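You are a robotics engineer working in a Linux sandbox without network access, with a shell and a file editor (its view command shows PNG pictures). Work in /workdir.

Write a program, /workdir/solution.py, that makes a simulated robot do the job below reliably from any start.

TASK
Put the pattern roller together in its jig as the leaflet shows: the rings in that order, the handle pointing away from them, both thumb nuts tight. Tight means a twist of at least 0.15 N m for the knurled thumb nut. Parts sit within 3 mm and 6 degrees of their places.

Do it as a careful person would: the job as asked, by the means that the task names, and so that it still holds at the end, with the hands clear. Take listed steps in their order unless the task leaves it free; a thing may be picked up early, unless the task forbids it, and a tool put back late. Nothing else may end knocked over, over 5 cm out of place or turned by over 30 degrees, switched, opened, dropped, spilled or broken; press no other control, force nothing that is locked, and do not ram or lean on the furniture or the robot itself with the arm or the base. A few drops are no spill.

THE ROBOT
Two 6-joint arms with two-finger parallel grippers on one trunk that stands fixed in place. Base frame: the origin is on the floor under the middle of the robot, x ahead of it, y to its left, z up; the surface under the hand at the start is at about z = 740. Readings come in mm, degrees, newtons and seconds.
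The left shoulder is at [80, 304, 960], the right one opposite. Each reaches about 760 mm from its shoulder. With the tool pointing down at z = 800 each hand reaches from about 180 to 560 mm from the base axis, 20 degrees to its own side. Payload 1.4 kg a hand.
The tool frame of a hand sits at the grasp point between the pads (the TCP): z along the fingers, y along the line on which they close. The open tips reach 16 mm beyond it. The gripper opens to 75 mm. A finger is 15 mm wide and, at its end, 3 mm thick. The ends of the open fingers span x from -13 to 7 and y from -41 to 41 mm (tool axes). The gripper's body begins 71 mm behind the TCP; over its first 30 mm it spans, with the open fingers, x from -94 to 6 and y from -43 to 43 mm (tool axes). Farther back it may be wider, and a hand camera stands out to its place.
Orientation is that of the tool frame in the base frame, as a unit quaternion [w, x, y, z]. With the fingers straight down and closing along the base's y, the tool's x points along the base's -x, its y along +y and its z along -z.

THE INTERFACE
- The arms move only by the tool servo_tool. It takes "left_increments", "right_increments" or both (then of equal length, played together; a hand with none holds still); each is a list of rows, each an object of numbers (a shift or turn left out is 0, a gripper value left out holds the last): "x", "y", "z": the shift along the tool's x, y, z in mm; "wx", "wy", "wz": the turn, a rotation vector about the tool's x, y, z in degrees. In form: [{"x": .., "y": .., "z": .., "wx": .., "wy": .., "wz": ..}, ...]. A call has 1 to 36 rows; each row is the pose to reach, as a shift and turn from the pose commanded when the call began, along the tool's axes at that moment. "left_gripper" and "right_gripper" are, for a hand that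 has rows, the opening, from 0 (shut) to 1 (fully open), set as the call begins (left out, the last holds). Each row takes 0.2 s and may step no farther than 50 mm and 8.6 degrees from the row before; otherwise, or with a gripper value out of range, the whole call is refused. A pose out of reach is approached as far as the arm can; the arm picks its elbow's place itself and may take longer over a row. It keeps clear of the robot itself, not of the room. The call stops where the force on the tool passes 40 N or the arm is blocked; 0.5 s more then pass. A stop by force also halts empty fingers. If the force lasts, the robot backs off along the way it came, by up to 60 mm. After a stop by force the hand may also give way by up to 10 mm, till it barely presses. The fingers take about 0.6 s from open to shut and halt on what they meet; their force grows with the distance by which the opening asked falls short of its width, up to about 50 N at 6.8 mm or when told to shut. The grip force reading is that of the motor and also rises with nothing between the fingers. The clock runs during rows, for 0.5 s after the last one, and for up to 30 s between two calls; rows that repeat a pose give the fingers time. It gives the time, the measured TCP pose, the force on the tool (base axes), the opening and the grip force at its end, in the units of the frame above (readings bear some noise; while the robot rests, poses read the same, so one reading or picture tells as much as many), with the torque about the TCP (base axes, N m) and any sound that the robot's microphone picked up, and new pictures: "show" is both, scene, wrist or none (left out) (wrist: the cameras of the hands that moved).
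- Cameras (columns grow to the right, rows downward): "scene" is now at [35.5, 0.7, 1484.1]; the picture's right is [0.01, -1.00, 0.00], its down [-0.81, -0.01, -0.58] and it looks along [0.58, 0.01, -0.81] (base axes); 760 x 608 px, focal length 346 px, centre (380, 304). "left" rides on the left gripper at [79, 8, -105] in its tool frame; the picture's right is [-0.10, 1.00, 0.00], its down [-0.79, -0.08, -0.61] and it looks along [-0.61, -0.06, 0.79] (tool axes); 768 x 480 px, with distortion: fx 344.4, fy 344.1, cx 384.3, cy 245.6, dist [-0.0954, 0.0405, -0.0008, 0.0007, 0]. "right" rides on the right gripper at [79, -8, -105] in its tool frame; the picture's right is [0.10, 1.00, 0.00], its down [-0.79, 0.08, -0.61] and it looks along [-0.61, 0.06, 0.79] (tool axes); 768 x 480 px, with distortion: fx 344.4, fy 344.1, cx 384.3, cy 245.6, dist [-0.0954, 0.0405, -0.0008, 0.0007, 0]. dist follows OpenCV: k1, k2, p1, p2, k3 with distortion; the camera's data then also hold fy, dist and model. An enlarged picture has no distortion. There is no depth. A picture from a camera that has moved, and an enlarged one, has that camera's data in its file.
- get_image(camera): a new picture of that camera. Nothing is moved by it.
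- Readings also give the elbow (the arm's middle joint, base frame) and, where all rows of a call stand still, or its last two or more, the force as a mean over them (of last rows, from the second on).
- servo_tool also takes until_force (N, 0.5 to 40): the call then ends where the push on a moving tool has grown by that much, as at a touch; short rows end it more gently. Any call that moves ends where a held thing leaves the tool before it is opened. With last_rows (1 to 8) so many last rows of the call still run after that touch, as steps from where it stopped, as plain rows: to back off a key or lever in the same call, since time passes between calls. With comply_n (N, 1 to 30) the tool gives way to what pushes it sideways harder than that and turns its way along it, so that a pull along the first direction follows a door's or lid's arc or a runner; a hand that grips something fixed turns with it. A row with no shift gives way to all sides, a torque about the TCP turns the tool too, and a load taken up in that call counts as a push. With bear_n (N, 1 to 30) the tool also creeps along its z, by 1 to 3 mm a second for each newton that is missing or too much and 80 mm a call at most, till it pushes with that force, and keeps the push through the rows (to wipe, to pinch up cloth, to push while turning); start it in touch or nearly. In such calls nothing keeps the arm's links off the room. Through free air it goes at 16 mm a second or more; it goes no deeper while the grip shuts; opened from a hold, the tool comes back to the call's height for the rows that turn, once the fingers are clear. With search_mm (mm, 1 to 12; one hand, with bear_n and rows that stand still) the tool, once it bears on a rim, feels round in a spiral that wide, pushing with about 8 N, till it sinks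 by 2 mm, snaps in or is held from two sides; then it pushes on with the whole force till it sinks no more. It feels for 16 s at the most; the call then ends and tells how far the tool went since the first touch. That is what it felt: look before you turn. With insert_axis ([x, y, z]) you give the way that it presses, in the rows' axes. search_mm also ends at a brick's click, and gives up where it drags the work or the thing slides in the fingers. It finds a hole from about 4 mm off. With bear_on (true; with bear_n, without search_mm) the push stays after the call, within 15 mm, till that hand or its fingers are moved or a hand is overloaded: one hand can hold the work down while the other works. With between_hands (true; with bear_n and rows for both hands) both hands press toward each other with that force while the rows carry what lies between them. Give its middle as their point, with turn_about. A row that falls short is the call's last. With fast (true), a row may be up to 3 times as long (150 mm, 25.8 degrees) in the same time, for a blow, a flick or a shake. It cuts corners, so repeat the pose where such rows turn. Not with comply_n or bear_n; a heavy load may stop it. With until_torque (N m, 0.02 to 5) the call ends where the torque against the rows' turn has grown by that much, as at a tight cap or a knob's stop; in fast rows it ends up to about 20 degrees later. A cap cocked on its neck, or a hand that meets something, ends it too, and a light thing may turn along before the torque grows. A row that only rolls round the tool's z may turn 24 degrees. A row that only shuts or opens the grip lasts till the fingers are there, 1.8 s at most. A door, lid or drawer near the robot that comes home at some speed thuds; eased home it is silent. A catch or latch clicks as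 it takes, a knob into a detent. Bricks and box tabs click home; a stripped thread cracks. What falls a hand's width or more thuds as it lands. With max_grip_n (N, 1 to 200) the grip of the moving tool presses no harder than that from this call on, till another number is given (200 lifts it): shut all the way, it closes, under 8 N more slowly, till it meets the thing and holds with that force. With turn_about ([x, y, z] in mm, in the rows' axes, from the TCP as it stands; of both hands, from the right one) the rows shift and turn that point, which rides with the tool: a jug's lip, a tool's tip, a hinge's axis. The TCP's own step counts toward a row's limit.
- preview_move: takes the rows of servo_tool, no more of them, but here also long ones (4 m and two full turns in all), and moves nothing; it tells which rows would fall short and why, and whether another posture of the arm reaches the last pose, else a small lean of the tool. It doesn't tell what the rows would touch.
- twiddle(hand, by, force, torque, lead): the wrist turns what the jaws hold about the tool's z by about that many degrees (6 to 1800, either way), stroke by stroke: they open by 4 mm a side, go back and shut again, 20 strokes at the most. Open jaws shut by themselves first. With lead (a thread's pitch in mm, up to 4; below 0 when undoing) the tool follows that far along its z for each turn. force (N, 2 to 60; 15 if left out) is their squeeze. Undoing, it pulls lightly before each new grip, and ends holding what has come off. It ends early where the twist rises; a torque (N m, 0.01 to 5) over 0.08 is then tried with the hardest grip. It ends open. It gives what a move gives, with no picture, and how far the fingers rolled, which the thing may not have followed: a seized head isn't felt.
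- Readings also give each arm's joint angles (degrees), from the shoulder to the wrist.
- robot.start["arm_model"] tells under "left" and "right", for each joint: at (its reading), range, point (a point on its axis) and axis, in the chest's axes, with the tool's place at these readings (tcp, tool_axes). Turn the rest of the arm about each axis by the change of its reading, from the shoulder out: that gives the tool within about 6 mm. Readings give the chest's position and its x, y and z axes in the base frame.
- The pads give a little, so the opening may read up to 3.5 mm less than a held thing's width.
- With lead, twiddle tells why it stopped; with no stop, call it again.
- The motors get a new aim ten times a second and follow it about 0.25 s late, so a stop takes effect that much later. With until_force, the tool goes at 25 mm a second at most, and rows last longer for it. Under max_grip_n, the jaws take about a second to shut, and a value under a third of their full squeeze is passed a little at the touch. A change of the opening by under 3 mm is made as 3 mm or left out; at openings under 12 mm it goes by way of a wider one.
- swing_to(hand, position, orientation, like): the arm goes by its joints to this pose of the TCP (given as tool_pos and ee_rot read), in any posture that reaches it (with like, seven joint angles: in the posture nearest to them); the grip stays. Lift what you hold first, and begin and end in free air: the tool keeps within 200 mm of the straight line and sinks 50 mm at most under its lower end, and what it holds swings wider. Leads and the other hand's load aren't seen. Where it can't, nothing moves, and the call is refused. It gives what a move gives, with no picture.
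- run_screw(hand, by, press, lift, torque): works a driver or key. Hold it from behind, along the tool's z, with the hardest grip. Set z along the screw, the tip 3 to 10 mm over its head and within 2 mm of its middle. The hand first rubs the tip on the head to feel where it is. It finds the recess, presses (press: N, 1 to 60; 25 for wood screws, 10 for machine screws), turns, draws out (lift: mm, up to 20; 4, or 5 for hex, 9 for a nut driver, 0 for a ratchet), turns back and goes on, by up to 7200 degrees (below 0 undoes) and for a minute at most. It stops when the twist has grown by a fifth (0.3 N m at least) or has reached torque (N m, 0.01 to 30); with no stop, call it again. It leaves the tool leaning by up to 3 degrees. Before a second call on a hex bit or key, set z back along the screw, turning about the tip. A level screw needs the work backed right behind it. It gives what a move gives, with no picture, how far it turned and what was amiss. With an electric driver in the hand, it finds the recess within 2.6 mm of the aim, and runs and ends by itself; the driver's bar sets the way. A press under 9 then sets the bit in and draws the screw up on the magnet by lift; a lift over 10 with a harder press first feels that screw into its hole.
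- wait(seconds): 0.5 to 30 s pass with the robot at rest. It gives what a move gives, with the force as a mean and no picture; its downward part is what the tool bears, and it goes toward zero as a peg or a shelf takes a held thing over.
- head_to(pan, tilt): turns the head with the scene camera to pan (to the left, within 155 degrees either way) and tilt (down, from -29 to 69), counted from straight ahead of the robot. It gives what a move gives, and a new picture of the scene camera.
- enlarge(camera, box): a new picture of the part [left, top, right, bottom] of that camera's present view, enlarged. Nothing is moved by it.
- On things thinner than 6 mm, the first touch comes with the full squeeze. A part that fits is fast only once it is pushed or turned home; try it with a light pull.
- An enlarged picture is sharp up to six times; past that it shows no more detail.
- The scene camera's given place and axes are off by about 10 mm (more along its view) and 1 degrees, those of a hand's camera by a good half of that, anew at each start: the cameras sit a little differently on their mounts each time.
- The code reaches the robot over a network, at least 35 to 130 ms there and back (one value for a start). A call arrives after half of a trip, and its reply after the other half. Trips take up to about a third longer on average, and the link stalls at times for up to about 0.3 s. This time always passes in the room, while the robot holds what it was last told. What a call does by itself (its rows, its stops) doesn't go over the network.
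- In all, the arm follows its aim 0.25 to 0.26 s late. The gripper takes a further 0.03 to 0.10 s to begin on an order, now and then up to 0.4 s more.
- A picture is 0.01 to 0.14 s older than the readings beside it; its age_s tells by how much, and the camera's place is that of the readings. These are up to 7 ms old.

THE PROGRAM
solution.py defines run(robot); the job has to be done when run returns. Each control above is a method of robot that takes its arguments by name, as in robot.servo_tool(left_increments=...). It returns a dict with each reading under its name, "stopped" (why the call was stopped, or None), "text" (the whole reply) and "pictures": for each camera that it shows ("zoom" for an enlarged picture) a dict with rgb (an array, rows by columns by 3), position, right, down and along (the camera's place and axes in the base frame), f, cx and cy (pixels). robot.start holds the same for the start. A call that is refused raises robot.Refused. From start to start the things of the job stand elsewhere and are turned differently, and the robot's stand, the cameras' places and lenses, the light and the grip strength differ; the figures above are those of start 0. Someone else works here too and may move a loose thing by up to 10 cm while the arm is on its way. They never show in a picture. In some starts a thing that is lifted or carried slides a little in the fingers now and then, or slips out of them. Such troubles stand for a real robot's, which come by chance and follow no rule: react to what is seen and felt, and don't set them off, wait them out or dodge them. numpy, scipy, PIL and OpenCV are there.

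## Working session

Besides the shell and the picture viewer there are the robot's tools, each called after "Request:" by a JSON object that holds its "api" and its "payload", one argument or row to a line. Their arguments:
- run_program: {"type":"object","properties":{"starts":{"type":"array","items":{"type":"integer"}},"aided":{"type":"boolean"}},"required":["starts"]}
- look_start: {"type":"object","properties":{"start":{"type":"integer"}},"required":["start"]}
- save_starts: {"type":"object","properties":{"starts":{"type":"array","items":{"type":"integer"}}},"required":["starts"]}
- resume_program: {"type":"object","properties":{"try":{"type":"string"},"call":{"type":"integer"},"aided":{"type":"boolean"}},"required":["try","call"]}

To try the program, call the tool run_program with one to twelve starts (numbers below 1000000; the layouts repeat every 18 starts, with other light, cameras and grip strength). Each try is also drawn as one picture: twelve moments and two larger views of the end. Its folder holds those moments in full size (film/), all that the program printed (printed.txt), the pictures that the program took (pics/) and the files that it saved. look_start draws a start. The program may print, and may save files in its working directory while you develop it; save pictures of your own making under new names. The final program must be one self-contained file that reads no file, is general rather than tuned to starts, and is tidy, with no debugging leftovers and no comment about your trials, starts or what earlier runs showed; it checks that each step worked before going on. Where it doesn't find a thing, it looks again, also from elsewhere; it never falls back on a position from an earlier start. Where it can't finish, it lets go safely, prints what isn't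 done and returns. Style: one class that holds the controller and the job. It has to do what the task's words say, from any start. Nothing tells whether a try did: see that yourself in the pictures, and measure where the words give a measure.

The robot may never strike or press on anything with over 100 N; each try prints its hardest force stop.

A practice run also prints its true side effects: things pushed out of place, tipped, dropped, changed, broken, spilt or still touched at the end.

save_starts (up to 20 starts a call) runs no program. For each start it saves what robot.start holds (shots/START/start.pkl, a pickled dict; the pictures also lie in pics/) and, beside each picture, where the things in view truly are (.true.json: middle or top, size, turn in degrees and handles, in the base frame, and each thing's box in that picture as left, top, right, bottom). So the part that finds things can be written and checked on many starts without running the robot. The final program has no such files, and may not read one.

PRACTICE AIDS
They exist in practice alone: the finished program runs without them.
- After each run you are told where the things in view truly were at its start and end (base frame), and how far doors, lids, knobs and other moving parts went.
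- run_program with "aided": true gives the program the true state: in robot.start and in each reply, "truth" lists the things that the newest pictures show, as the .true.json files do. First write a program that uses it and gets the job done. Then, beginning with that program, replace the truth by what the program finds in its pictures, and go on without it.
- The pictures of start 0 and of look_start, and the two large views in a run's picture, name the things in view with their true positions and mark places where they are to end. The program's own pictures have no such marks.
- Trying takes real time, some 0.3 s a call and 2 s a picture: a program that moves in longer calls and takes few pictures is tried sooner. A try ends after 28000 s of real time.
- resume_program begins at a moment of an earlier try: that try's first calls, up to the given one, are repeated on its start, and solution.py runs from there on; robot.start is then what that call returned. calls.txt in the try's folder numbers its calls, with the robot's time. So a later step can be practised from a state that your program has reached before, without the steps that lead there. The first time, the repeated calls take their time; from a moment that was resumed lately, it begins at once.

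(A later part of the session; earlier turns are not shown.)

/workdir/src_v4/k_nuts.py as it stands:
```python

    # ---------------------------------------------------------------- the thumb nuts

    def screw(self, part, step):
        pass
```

```bash
cd /workdir && cp final_v9.py solution.py; d=$(ls -d runs/* | tail -1); mkdir -p keep && cp -r $d keep/; cut -c1-260 $d/out.txt | grep -v travel
```

```text
time_s: 933.8
left_tool_pos: [522.0, 124.5, 897.1]
left_ee_rot: [0.192, 0.581, 0.769, -0.182]
left_wrist_force: [-5.1, 1.8, 0.9]
left_ft_torque: [-0.04, -0.02, 0.05]
left_gripper_width: 21.3
left_grip_force: 50.0
left_joint angles: [15.6, 45.0, 0.0, 61.6, 59.3, 62.4, -55.1]
left_elbow: [259.0, 244.0, 1146.9]
right_tool_pos: [250.3, -422.5, 1020.3]
right_ee_rot: [0.0, 0.0, 1.0, 0.002]
right_wrist_force: [1.8, -0.4, 0.6]
right_ft_torque: [0.02, 0.01, -0.01]
right_gripper_width: 34.1
right_grip_force: 0.0
right_joint angles: [-27.8, -1.0, 0.0, 96.4, 84.7, 89.7, -27.7]
right_elbow: [74.0, -306.9, 1224.0]
left joints allow a turn about the tool's z of: [60.0, -180.0]
chest position: [-0.0, 0.0, 960.0]
chest axes: [[1.0, 0.0, 0.0], [0.0, 1.0, 0.0], [0.0, 0.0, 1.0]]
head pan, tilt: [0.0, 55.0]
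start [523.  119.1 888.8] h-75 l30 r-3 w21.3 g50 [-0.04, -0.02, 0.05] [-5.1, 1.8, 0.9] [('plate', [520.0, 90.0, 877.0], -91.0, 0), ('b nut', [520.0, 115.0, 888.0], 44.0, 0)] None
right [('plate', [520.0, 90.0, 877.0], -91.0, 0), ('b nut', [520.0, 115.0, 888.0], 44.0, 0)]
scene [('plate', [520.0, 90.0, 877.0], -91.0, 0), ('b nut', [520.0, 115.0, 888.0], 44.0, 0)]
left [('plate', [520.0, 90.0, 877.0], -91.0, 0), ('b nut', [520.0, 115.0, 888.0], 44.0, 0)]
open [523.  119.  888.5] h-75 l31 r-3 w33.3 g0 [0.02, 0.01, 0.03] [-2.7, 0.4, 0.2] [('plate', [520.0, 90.0, 877.0], -91.0, 1), ('b nut', [520.0, 115.0, 888.0], 44.0, 0)] None
back [518.8 147.6 933. ] h-75 l30 r-3 w33.3 g0 [0.0, 0.01, 0.02] [6.6, -2.0, 0.5] [('plate', [520.0, 90.0, 877.0], -91.0, 1), ('b nut', [520.0, 115.0, 888.0], 44.0, 0)] None
 943.2 detect: nut [(0.9, array([-114., -308.,    7.])), (0.66, array([246.,  57.,   0.]))] [47 52 51]
 943.2 survey: #1 nut [-114. -308.    7.]; nut [246.  57.   0.] [47 52 51]
 951.5 sight_fingers: [-1.2  3.6  1.   0.   0.1 -0.3] [89]
 951.5 take_bearings: left True off [ 7.7  5.6  1.2  1.1 -5.9  5.2] bias [-0.  0. -0.] q3 102 v [0. 0. 0.] [84]
 956.8 take_bearings: left True off [-6.8  1.2  3.4 -1.1  0.5 -0. ] bias [-0.1  0.1 -0.2] q3 111 v [0. 0. 0.] [49 82]
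 962.1 take_bearings: left True off [-0.  -0.3  2.   0.5  0.3 -0.2] bias [-0.2 -0.1  0.5] q3 112 v [0. 0. 0.] [80 81 81]
 967.0 take_bearings: left True off [ 1.   0.1  0.1 -0.   0.1 -0.1] bias [0.2 0.1 0.2] q3 82 v [0. 0. 0.] [84]
 973.7 take_bearings: left False off [-0.3 -0.  -0.1 -0.  -0.1  0. ] bias [0. 0. 0.] q3 36 v [0. 0. 0.]#2 [35 68 47]
 978.6 take_bearings: left False off [0. 0. 0. 0. 0. 0.] bias [0. 0. 0.] q3 38 v [0. 0. 0.]#3 [68 68 68]
 985.5 take_bearings: left True off [ 0.1 -0.2 -2.9  0.2  0.1  0.1] bias [ 0.1 -0.2 -0.2] q3 33 v [0. 0. 0.] [92]
 988.8 take_bearings: left True off [13.1  7.9 -4.8  0.2  0.5  0.6] bias [-0.   0.8 -0.3] q3 34 v [-25. -14.   8.] [40 88]
1000.1 sight_fingers: [-7.9 -4.3  2.7 -0.3 -0.   0.5] [86]
1000.1 take_bearings: right True off [ 8.2 10.1 -8.2  0.4  0.5  0.3] bias [ 0.  0. -0.] q3 85 v [0. 0. 0.] [87]
1004.4 take_bearings: right True off [-3.3  3.2 -4.   1.1  0.6 -0.2] bias [-0.  -0.2 -0.3] q3 116 v [0. 0. 0.] [85]
1008.7 take_bearings: right True off [ 1.1  0.1  3.2  0.1 -0.   0.2] bias [ 0.4 -0.2  0.6] q3 72 v [0. 0. 0.] [89]
1014.6 take_bearings: right True off [-2.6 -0.1 -0.6 -0.1  0.1 -0.3] bias [-1.4  0.1  0. ] q3 130 v [0. 0. 0.] [86]
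1018.4 take_bearings: right True off [ 0.3  1.  -1.7 -0.   0.3  0.1] bias [-0.1  0.3 -0.1] q3 26 v [0. 0. 0.] [87]
1022.5 take_bearings: right True off [-0.   0.   0.7 -0.   0.1  0.1] bias [-0.1  0.2  0.4] q3 38 v [0. 0. 0.] [83]
===== step 12 nut time 1027.9 real 2088 
```

```bash
cd /workdir && md5sum solution.py final_v9.py && ls && wc -l src/*.py && cat src/k_nuts.py && cat src/y_main.py
```

```text
160f08bbb5e131bc1f0a16ed2b793ca4  solution.py
160f08bbb5e131bc1f0a16ed2b793ca4  final_v9.py
__pycache__
build.sh
dev
final_v8.py
final_v9.py
keep
pics
runs
shots
solution.py
src
src_v4
src_v5
src_v6
src_v7
src_v8
src_v9
start0
   128 src/a_head.py
   138 src/b_models.py
   174 src/c_vision.py
    72 src/d_scene.py
   176 src/e_parts.py
   183 src/f_arm.py
   237 src/g_plan.py
   137 src/h_move.py
   159 src/i_look.py
   169 src/j_work.py
    76 src/k_nuts.py
    98 src/y_main.py
   123 src/z_debug.py
  1870 total

    # ---------------------------------------------------------------- the thumb nuts

    @staticmethod
    def around(nut, lean, headings):
        """Poses of the tool with the pads on the knurl of an upright nut and the fingertips clear of the plate."""
        tool = turn(1, 180 - lean) @ shift(.5, 0, -10)
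        rise = -4 - carry(tool, FINGERS[1].corners)[:, 2].min()
        return shift(nut[:3, 3] + rise * UP) @ turn(2, headings) @ tool

    def plan_strokes(self, part, step):
        """The arm, lean and span of headings with which a nut is best turned."""
        maps, cloud, headings = self.relief(part), self.cloud(NUT_OPENING), np.arange(180, -181, -10)
        plans = []
        for arm in self.arms:
            for lean in range(5, 56, 5):
                top, bottom = (self.around(pose, lean, headings) for pose in (part.pose, step.pose))
                quality = self.rate(arm, [bottom, top, top @ shift(0, 0, -25)], cloud, maps)
                for count in range(5, 19):
                    worst = np.lib.stride_tricks.sliding_window_view(quality, count).min(1)
                    k = worst.argmax()
                    plans.append(Record(quality=worst[k] * count ** .5 * (1 - abs(lean - 12) / 60), arm=arm, lean=lean,
                                        headings=np.linspace(headings[k], headings[k + count - 1], 4 * count - 3)))
        return finest(plans)

    def sight_nut(self, arm, part, step):
        """Takes the hand's bearings on the frame and gives the nut's height above its seat."""
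        self.take_bearings(arm)
        view = self.close_view(arm, 'nut', part.pose, ROD_ENDS)
        self.sight_rods(arm, arm.bias, view, self.placed(self.parts))
        pose = self.find_on_rod(view, step, self.world(part)[1:] + self.fingers(arm))
        if pose is None:
            raise RuntimeError('it is not to be seen on its stud')
        part.pose = pose
        return pose[2, 3] - step.pose[2, 3]

    def stroke(self, plan, part, force, spin, **limit):
        """Grips a nut, turns it clockwise, lets go and turns back. Gives how far it turned, and if it met the limit."""
        arm, tools = plan.arm, self.around(part.pose, plan.lean, plan.headings)
        self.reach(arm, tools[0], 1.5, 5.)
        self.grip(arm, 0, force)
        if abs(self.width(arm) - KINDS['nut'].width) > 4:
            self.grip(arm, NUT_OPENING)
            raise RuntimeError('the fingers missed it')
        self.follow(arm, self.joint_path(arm, tools[1:]), 20., spin, **limit)
        stopped, end = bool(self.state['stopped']), (tools[:, :3, 1] @ self.tool(arm)[:3, 1]).argmax()
        self.grip(arm, NUT_OPENING)
        self.follow(arm, self.joint_path(arm, tools[end::-1]), 40., 13., fast=True)
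        return plan.headings[0] - plan.headings[end], stopped

    def screw(self, part, step):
        """Runs a nut down its stud, stroke by stroke, till a new stroke soon meets the full twist.

        The pads may slide some way round a tight nut before they bite, so each further stop may come later."""
        for _ in range(6):
            plan = self.plan_strokes(part, step)
            arm, (first, last) = plan.arm, self.around(part.pose, plan.lean, plan.headings[[0, -1]])
            self.grip(arm, NUT_OPENING)
            if plan.quality and self.go_to(arm, first @ shift(0, 0, -25), last):
                break
        else:
            raise RuntimeError('no hand can turn it')
        height = top = self.sight_nut(arm, part, step)
        unseen = total = stops = 0
        while total / 360 < top - height + 3:
            if height - (unseen + np.ptp(plan.headings)) / 360 > .9:
                turned, stopped = self.stroke(plan, part, 15, 8.)
            else:
                turned, stopped = self.stroke(plan, part, 45, 4., until_torque=TIGHT)
            unseen, total, stops = unseen + turned, total + max(turned, 60), stops + 1 if stopped else 0
            if stopped or unseen > 300:
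                height, unseen = self.sight_nut(arm, part, step), 0.
            if turned < 18 * stops and height < 1.2:
                self.glide(arm, self.tool(arm) @ shift(0, 0, -25))
                return
        raise RuntimeError("it won't go down and get tight")

    # ---------------------------------------------------------------- the job

    def __init__(self, robot):
        self.robot, self.state, self.dice = robot, robot.start, np.random.default_rng(0)
        self.base = shift(-480, 0, -BOARD_HEIGHT)
        self.parts, self.seated, self.shunned, self.doubted = [], [], [], []
        self.arms = [self.new_arm('left', -1), self.new_arm('right', 1)]
        self.map_room()

    def prepare(self):
        self.survey()
        for arm in self.arms:
            self.learn_arm(arm)

    def clear_the_way(self):
        """Moves the parts away that the growing roller would shut in. A part may need two moves."""
        for name in 2 * list(KINDS):
            last = [step for step in STEPS if step.name == name][-1]
            near = [part for part in self.parts if part.name == name and norm(part.pose[:2, 3] - JIG[:2, 3]) < 220]
            for part in near:
                now, later = (self.ease_of_picking(name, part.pose, self.relief(part, seated))
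                              for seated in ([], STEPS[:last.index]))
                if later <= np.clip(now - .1, 0, .3):
                    plan = self.plan_detour(part, last)
                    if plan.quality > later:
                        plan.carry_out(plan)

    def arrived(self, step):
        """The loose part that has got to the step's seat, if any."""
        for part in self.parts:
            offset = part.pose[:3, 3] - step.pose[:3, 3]
            if part.name == step.name and norm(offset[:2]) < 3 and offset[2] < step.home:
                return part

    def install(self, step):
        for _ in range(4):
            part = self.arrived(step)
            if part:
                if step.name == 'nut':
                    self.screw(part, step)
                self.forget(part)
                self.seated.append(Record(name=step.name, pose=step.pose))
                return
            self.thread(self.fetch(step), step)
        raise RuntimeError("it won't go home")

    def let_go(self):
        """Frees the hands: a part on its rod is left there, any other is laid on the board."""
        for arm in self.arms:
            if arm.held:
                name, pose = arm.held.name, self.tool(arm) @ arm.held.pose
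                if self.on_rod(pose) and pose[2, 3] - KINDS[name].half < STEPS[len(self.seated)].rims[-1] - 5:
                    self.release(arm, KINDS[name].width + 8)
                else:
                    self.lift(arm)
                    maps = self.relief()
                    self.lay_down(arm, np.vstack([self.free_spots(name, way, 300, maps) for way in KINDS[name].sides]))
            elif self.state[arm.name + '_grip_force'] > 3:
                self.grip(arm, self.width(arm) + 10)

    def persist(self, what, action, step=None):
        """Carries out an action, looking at everything anew after each setback. Tells whether it was done."""
        for attempt in range(10):
            try:
                if attempt:
                    self.let_go()
                    self.survey(step)
                action()
                return True
            except (RuntimeError, ValueError, self.robot.Refused) as setback:
                print(f'{what}: {setback}')
        return False

    def assemble(self):
        """Takes the leaflet's steps, then tries the first nut again, which the second may have eased."""
        for step in STEPS[len(self.seated):]:
            if not self.persist(f'Step {step.index + 1}, {step.name}', lambda: self.install(step), step):
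                return False
        return self.persist('Trying the first nut', lambda: self.screw(self.seated[-2], STEPS[-2]))

    def build(self):
        done = self.persist('Preparing', self.prepare)
        if done:
            self.persist('Making room', self.clear_the_way, STEPS[0])
            done = self.assemble()
        try:
            self.let_go()
            for arm in self.arms:
                self.park(arm)
        except (RuntimeError, ValueError, self.robot.Refused) as setback:
            print(f'Clearing the hands: {setback}')
        left = ', '.join(step.name for step in STEPS[len(self.seated):]) or 'the last check of the first nut'
        print('The roller is put together and both nuts are tight.' if done else f'Not done: {left}.')


def run(robot):
    Roller(robot).build()
```

```bash
cd /workdir && cat src/a_head.py && cat src/h_move.py && cat build.sh && cat dev/lean1.py
```

```text
"""Puts the pattern roller together in its jig.

Lengths are mm, angles degrees, poses 4 x 4 matrices. The world frame is the project board's: its origin
is the middle of the board's top, x points away from the robot and z up. A part's z runs along its hole.
"""
from types import SimpleNamespace as Record

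import cv2
import numpy as np
from numpy.linalg import inv, norm
from scipy.optimize import least_squares
from scipy.spatial import ConvexHull
from scipy.spatial.transform import Rotation

EYE = np.eye(4)
UP = np.array([0., 0., 1.])


def turn(axis, angle):
    """Turns about x, y or z (0, 1 or 2) by one angle or an array of them."""
    angle = np.radians(angle)
    i, j = (axis + 1) % 3, (axis + 2) % 3
    pose = np.tile(EYE, np.shape(angle) + (1, 1))
    pose[..., i, i] = pose[..., j, j] = np.cos(angle)
    pose[..., j, i] = np.sin(angle)
    pose[..., i, j] = -np.sin(angle)
    return pose


def shift(*offset):
    """Shifts by a vector, an array of vectors, or x, y and z."""
    offset = np.asarray(offset[0] if len(offset) == 1 else offset, float)
    pose = np.tile(EYE, offset.shape[:-1] + (1, 1))
    pose[..., :3, 3] = offset
    return pose


def nudge(step, pivot=(0, 0, 0)):
    """Shifts the pivot by step[:3] and turns about it by the rotation vector step[3:]."""
    pose = EYE.copy()
    pose[:3, :3] = Rotation.from_rotvec(step[3:], degrees=True).as_matrix()
    pose[:3, 3] = step[:3] + pivot - pose[:3, :3] @ pivot
    return pose


def gap(a, b):
    """The shift and rotation vector, in the outer frame, that lead from pose a to pose b."""
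    spin = Rotation.from_matrix(b[..., :3, :3] @ np.swapaxes(a[..., :3, :3], -1, -2))
    return np.concatenate([b[..., :3, 3] - a[..., :3, 3], spin.as_rotvec(degrees=True)], -1)


def moved(pose, step):
    return nudge(step, pose[:3, 3]) @ pose


def carry(pose, points):
    return points @ np.swapaxes(pose[..., :3, :3], -1, -2) + pose[..., None, :3, 3]


def unit(vector):
    return vector / (norm(vector, axis=-1, keepdims=True) + 1e-12)


def finest(plans):
    return max(plans, key=lambda plan: plan.quality)


def loop(z, half_x, half_y=None, corner=0., at=(0, 0), sides=40):
    """A level circle, or a level rectangle with rounded corners."""
    if half_y is None:
        half_y = corner = half_x
    else:
        sides = 16 if corner else 4
    angle = (np.arange(sides) + .5) * 2 * np.pi / sides
    ray = np.c_[np.cos(angle), np.sin(angle)]
    flat = np.sign(ray) * [half_x - corner, half_y - corner] + corner * ray / np.cos(np.pi / sides) ** .67
    return np.c_[flat + at, np.full(sides, float(z))]


def lathe(*profile, **options):
    return np.vstack([loop(z, radius, **options) for z, radius in profile])


def block(low, high, half_x, half_y, corner=0., at=(0, 0), bevel=0.):
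    levels = ((low, bevel), (low + bevel, 0), (high - bevel, 0), (high, bevel))
    return np.vstack([loop(z, half_x - cut, half_y - cut, corner and corner - cut, at) for z, cut in levels])


def shape(solids, marks=(), step=2.5, trust=1.):
    """A union of convex solids, cut up into short edges whose weight is the trust.

    Marks are further edges: (loop, 1 on top or -1 beneath, weight)."""
    edges, planes = [], []
    for points in solids:
        hull = ConvexHull(points)
        planes.append(np.unique(hull.equations.round(5), axis=0))
        for face, neighbours in enumerate(hull.neighbors):
            for corner, other in enumerate(neighbours):
                one, two = hull.equations[[face, other], :3]
                if face < other and one @ two < .9999:
                    crease = one @ two < (.8 if max(abs(one[2]), abs(two[2])) > .999 else .45)
                    edges.append((*points[np.delete(hull.simplices[face], corner)], one, two, crease, trust))
    for points, side, weight in marks:
        edges += [(a, b, side * UP, side * UP, True, weight) for a, b in zip(points, np.roll(points, 1, 0))]
    pieces = [np.r_[a + (b - a) * (k + .5) / count, unit(b - a), one, two, crease, weight * norm(b - a) / count]
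              for a, b, one, two, crease, weight in edges
              for count in [int(np.ceil(norm(b - a) / step))] for k in range(count)]
    pieces, corners = np.array(pieces), np.vstack(solids or [points for points, _, _ in marks])
    skin = np.vstack([corners, pieces[:, :3]])
    balls = [np.r_[points.mean(0), norm(points - points.mean(0), axis=1).max()] for points in solids]
    return Record(planes=planes, balls=np.array(balls), corners=corners, solids=solids,
                  skin=skin[np.unique((skin / 3).round(), axis=0, return_index=True)[1]],
                  point=pieces[:, :3], along=pieces[:, 3:6], faces=pieces[:, 6:12].reshape(-1, 2, 3),
                  crease=pieces[:, 12] > 0, weight=pieces[:, 13])


def depth(form, points):
    """How far points lie outside a shape; below zero inside."""
    return np.min([(points @ planes[:, :3].T + planes[:, 3]).max(-1) for planes in form.planes], 0)


def crust(form, spacing):
    """Points all over a shape's surface."""
    low, high = form.corners.min(0), form.corners.max(0)
    grid = np.stack(np.meshgrid(*map(np.arange, low + .1, high, [1.5] * 3)), -1).reshape(-1, 3)
    outside = depth(form, grid)
    points = np.vstack([form.corners, grid[(outside < 0) & (outside > -1.6)]])
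    return np.vstack([form.corners, points[np.unique((points / spacing).round(), axis=0, return_index=True)[1]]])

    # ---------------------------------------------------------------- moving

    def rows(self, arm, angles):
        tools = self.links(arm.side, np.vstack([self.motors(arm) - arm.scatter, angles]))[-1] @ shift(TOOL)
        steps = gap(EYE, inv(tools[0]) @ tools[1:])
        return [dict(zip(('x', 'y', 'z', 'wx', 'wy', 'wz'), map(float, step))) for step in steps]

    def servo(self, arm, rows, **options):
        """Plays the rows. Any stop but a wanted one is a setback."""
        self.state = self.robot.servo_tool(**{arm.name + '_increments': rows}, **options)
        if self.state['stopped']:
            arm.scatter = np.zeros(6)
        if arm.held and self.width(arm) < KINDS[arm.held.name].width / 2:
            arm.held = None
            raise RuntimeError('it slipped out of the fingers')
        if self.state['stopped'] and not any(name.startswith('until') for name in options):
            raise RuntimeError(self.state['stopped'])

    def width(self, arm):
        return self.state[arm.name + '_gripper_width']

    def grip(self, arm, opening, force=GRIP_FORCE):
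        self.servo(arm, [{}], max_grip_n=force, **{arm.name + '_gripper': min(1., float(opening) / 75)})

    def strides(self, arm, path):
        """The lengths and turns of the tool's steps along a path of joint readings."""
        tools = self.links(arm.side, path)[-1] @ shift(TOOL)
        return norm(gap(tools[:-1], tools[1:]).reshape(-1, 2, 3), axis=2).T

    def densify(self, arm, corners):
        legs = [corners[0][None]]
        for one, two in zip(corners, corners[1:]):
            length, angle = self.strides(arm, np.linspace(one, two, 6)).sum(1)
            legs.append(np.linspace(one, two, int(max(length / 8, angle / 2.5) + 1.99))[1:])
        return np.vstack([*legs, corners[-1]])

    def follow(self, arm, path, pace, spin=6.5, pushing=False, **options):
        """Leads the arm along a path of joint readings, by at most the pace (mm) and spin in a row.

        The arm lands with some scatter. Only what it misses beyond that is made up for in the next move,
        and nothing of what it misses while pushing."""
        length, angle = self.strides(arm, path)
        clock = np.r_[0, np.cumsum(np.maximum(length / pace, angle / spin) + 1e-6)]
        ticks = np.linspace(0, clock[-1], int(clock[-1]) + 2)[1:]
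        aims = np.array([np.interp(ticks, clock, joint) for joint in path.T]).T
        link, lead = path[0, 0], -arm.play
        for aim in aims:
            if abs(aim[0] - link) > .04:
                link, lead = aim[0], BACKLASH * np.sign(aim[0] - link)
            aim[0] += lead
        for piece in np.array_split(aims, len(aims) // 30 + 1):
            link = self.angles(arm)[0]
            self.servo(arm, self.rows(arm, np.vstack([piece, piece[-1]])), **options)
            motors = self.motors(arm)
            for motor in *piece[:0 if self.state['stopped'] else -2, 0], motors[0]:
                link = np.clip(link, motor - BACKLASH, motor + BACKLASH)
            arm.play = link - motors[0]
            if self.state['stopped']:
                return
            arm.doubt += .15 + (.08 * length.sum() + .2 * angle.sum()) ** 2
            gain = 0 if pushing else arm.doubt / (arm.doubt + 1)
            arm.scatter, arm.doubt = (1 - gain) * (motors - piece[-1]), (1 - gain) * arm.doubt

    def joint_path(self, arm, tools):
        """The joint readings that lead from where the hand is through poses of the tool."""
        path = self.backward(arm, np.array([self.tool(arm), *tools]))
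        return path - path[0] + self.angles(arm)

    def line(self, arm, tool):
        start = self.tool(arm)
        return self.joint_path(arm, [moved(start, gap(start, tool) * share) for share in np.linspace(0, 1, 13)[1:]])

    def glide(self, arm, tool, pace=10., **options):
        self.follow(arm, self.line(arm, tool), pace, **options)

    def miss(self, arm, tool):
        return norm(gap(self.tool(arm), tool) * (1, 1, 1, .4, .4, .4))

    def reach(self, arm, tool, tolerance=1., pace=10.):
        """Glides to a pose and makes up for what the soft joints fall short by."""
        for _ in range(4):
            if self.miss(arm, tool) > tolerance:
                self.glide(arm, tool, pace)
            if self.miss(arm, tool) > 9:
                break
        if self.miss(arm, tool) > tolerance + 2.5:
            self.shunned.append((arm.name, tool))
            raise RuntimeError(f"the {arm.name} hand can't get to its place")

    def allowed(self, arm, path):
        """Whether the robot would follow a path of joint readings, keeping clear of its own body."""
        rows = self.rows(arm, path[np.linspace(0, len(path) - 1, 13)[1:].astype(int)])
        return 'fall short' not in self.robot.preview_move(**{arm.name + '_increments': rows})['text']

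    def travel(self, arm, goal, anyway=False):
        """Takes the arm to joint readings by the route that keeps clearest of everything. Tells whether it could."""
        maps, cloud = self.relief(), self.cloud(self.width(arm), arm.held)
        start, drawn_back = self.joint_path(arm, [self.tool(arm) @ shift(0, 0, -STANDOFF)])
        routes = []
        for trial, level in enumerate([0, 110, 170, 200, 240, 290, *self.dice.uniform(150, 300, 30)]):
            ends = np.array([drawn_back if trial > 5 and trial % 2 else start, goal])
            tools = arm.bias @ self.forward(arm, ends)
            rises = np.maximum(level - tools[:, 2, 3], 0)[:, None]
            vias = ends + self.backward(arm, shift(rises * UP) @ tools) - self.backward(arm, tools)
            vias += self.dice.normal(0, 8, vias.shape) * (trial > 5)
            vias = np.where(rises > 0, vias.clip(LOWEST + 4, HIGHEST - 4), ends)
            path = self.densify(arm, [start, ends[0], *vias, goal])
            kept = self.leeway(arm, path, cloud, maps)
            routes.append((np.interp(kept, (0, *MARGINS), (300, 40, 20, 10, 3, 1)).sum(), path, kept))
            if trial >= 5 and min(routes, key=lambda route: route[0])[2][3:].all():
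                break
        routes.sort(key=lambda route: route[0])
        for k, (cost, path, kept) in enumerate(routes + routes[:anyway]):
            if k == len(routes) or cost < routes[0][0] + 250 and self.allowed(arm, path):
                roomy = np.convolve(np.pad(kept, 3, 'edge'), np.ones(6) / 6, 'valid')[1:-1]
                braking = 4 + 3 * np.arange(len(roomy))[::-1]
                self.follow(arm, path, np.minimum(np.interp(roomy, (4, 22), (8, 36)), braking))
                return True
        return False

    def go_to(self, arm, tool, onward):
        """Parks the other arm and takes this one to a pose from which it can glide on to another.

        Tells whether it could; if not, the pose is shunned from now on."""
        for other in self.arms:
            if other is not arm:
                self.park(other)
        if self.travel(arm, self.backward(arm, tool)) and self.allowed(arm, self.line(arm, onward)):
            self.reach(arm, tool, 3.)
            return True
        self.shunned.append((arm.name, onward))
        return False

    def park(self, arm):
        if abs(self.angles(arm) - PARKED).max() > 6:
            self.travel(arm, PARKED, anyway=True)
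#!/bin/bash
# build.sh [debug|final] ; build.sh resume TRY STEP [extra.py]
cd /workdir
cat src/[a-y]_*.py > solution.py
[ "$1" = final ] && exit
cat src/z_debug.py >> solution.py
if [ "$1" = resume ]; then python - "$2" "$3" <<'P'
import sys,pickle,base64,zlib
raw=open('/workdir/runs/%s/state%02d.pkl'%(sys.argv[1],int(sys.argv[2])),'rb').read(); t=pickle.loads(raw)['time']
open('/workdir/solution.py','a').write('RESUME = %r\n'%base64.b64encode(zlib.compress(raw)))
c=[l.split() for l in open('/workdir/runs/%s/calls.txt'%sys.argv[1])]
print('time',t,[x for x in c if x[3]=='servo_tool' and float(x[1])<=t+.11][-2:])
P
[ -n "$4" ] && cat "$4" >> solution.py
fi
python -m py_compile solution.py
if [ "$1" = debug ] && [ -n "$2" ]; then cat "$2" >> solution.py; python -m py_compile solution.py; fi

def tell(tag, r, side='left'):
    T = r.get('truth') or []
    T = T['things'] if isinstance(T, dict) else T
    things = [(t['name'][-5:], np.round(t['centre'], 1).tolist(), t.get('yaw'), t.get('tilt')) for t in T if 'nut' in t['name'] and t['centre'][2] > 800 or 'plate' in t['name']]
    if side + '_tool_pos' in r:
        P = shift(r[side + '_tool_pos']); P[:3, :3] = Rotation.from_quat(np.roll(r[side + '_ee_rot'], -1)).as_matrix()
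        LOG(tag, desc(P @ shift(-.5, 0, 10)), 'w%.1f g%.0f' % (r[side + '_gripper_width'], r[side + '_grip_force']), r[side + '_ft_torque'], r[side + '_wrist_force'], things, str(r['stopped'])[:60])
    else: LOG(tag, things)
def run(robot):
    spy = Spy(robot)
    LOG(robot.start['text']); tell('start', robot.start)
    pics = {}
    for c in 'right', 'scene', 'left':
        r = spy.get_image(camera=c); pics.update(r['pictures']); tell(c, r)
    spy.enlarge(camera='left', box=[234, 130, 534, 320])
    r = spy.servo_tool(left_increments=[{}], left_gripper=33 / 75, max_grip_n=30); tell('open', r)
    spy.enlarge(camera='left', box=[234, 130, 534, 320])
    r = spy.servo_tool(left_increments=[{'z': -5. * k} for k in range(1, 12)]); tell('back', r)
    for c in 'right', 'left': pics.update(spy.get_image(camera=c)['pictures'])
    spy.start = {**r, 'pictures': pics}
    self = Roller(spy)
    self.seated = [Record(name=t.name, pose=t.pose) for t in STEPS[:12]]
    try:
        self.prepare()
    except Exception: LOG(traceback.format_exc())
    checkpoint(self, STEPS[12])
```

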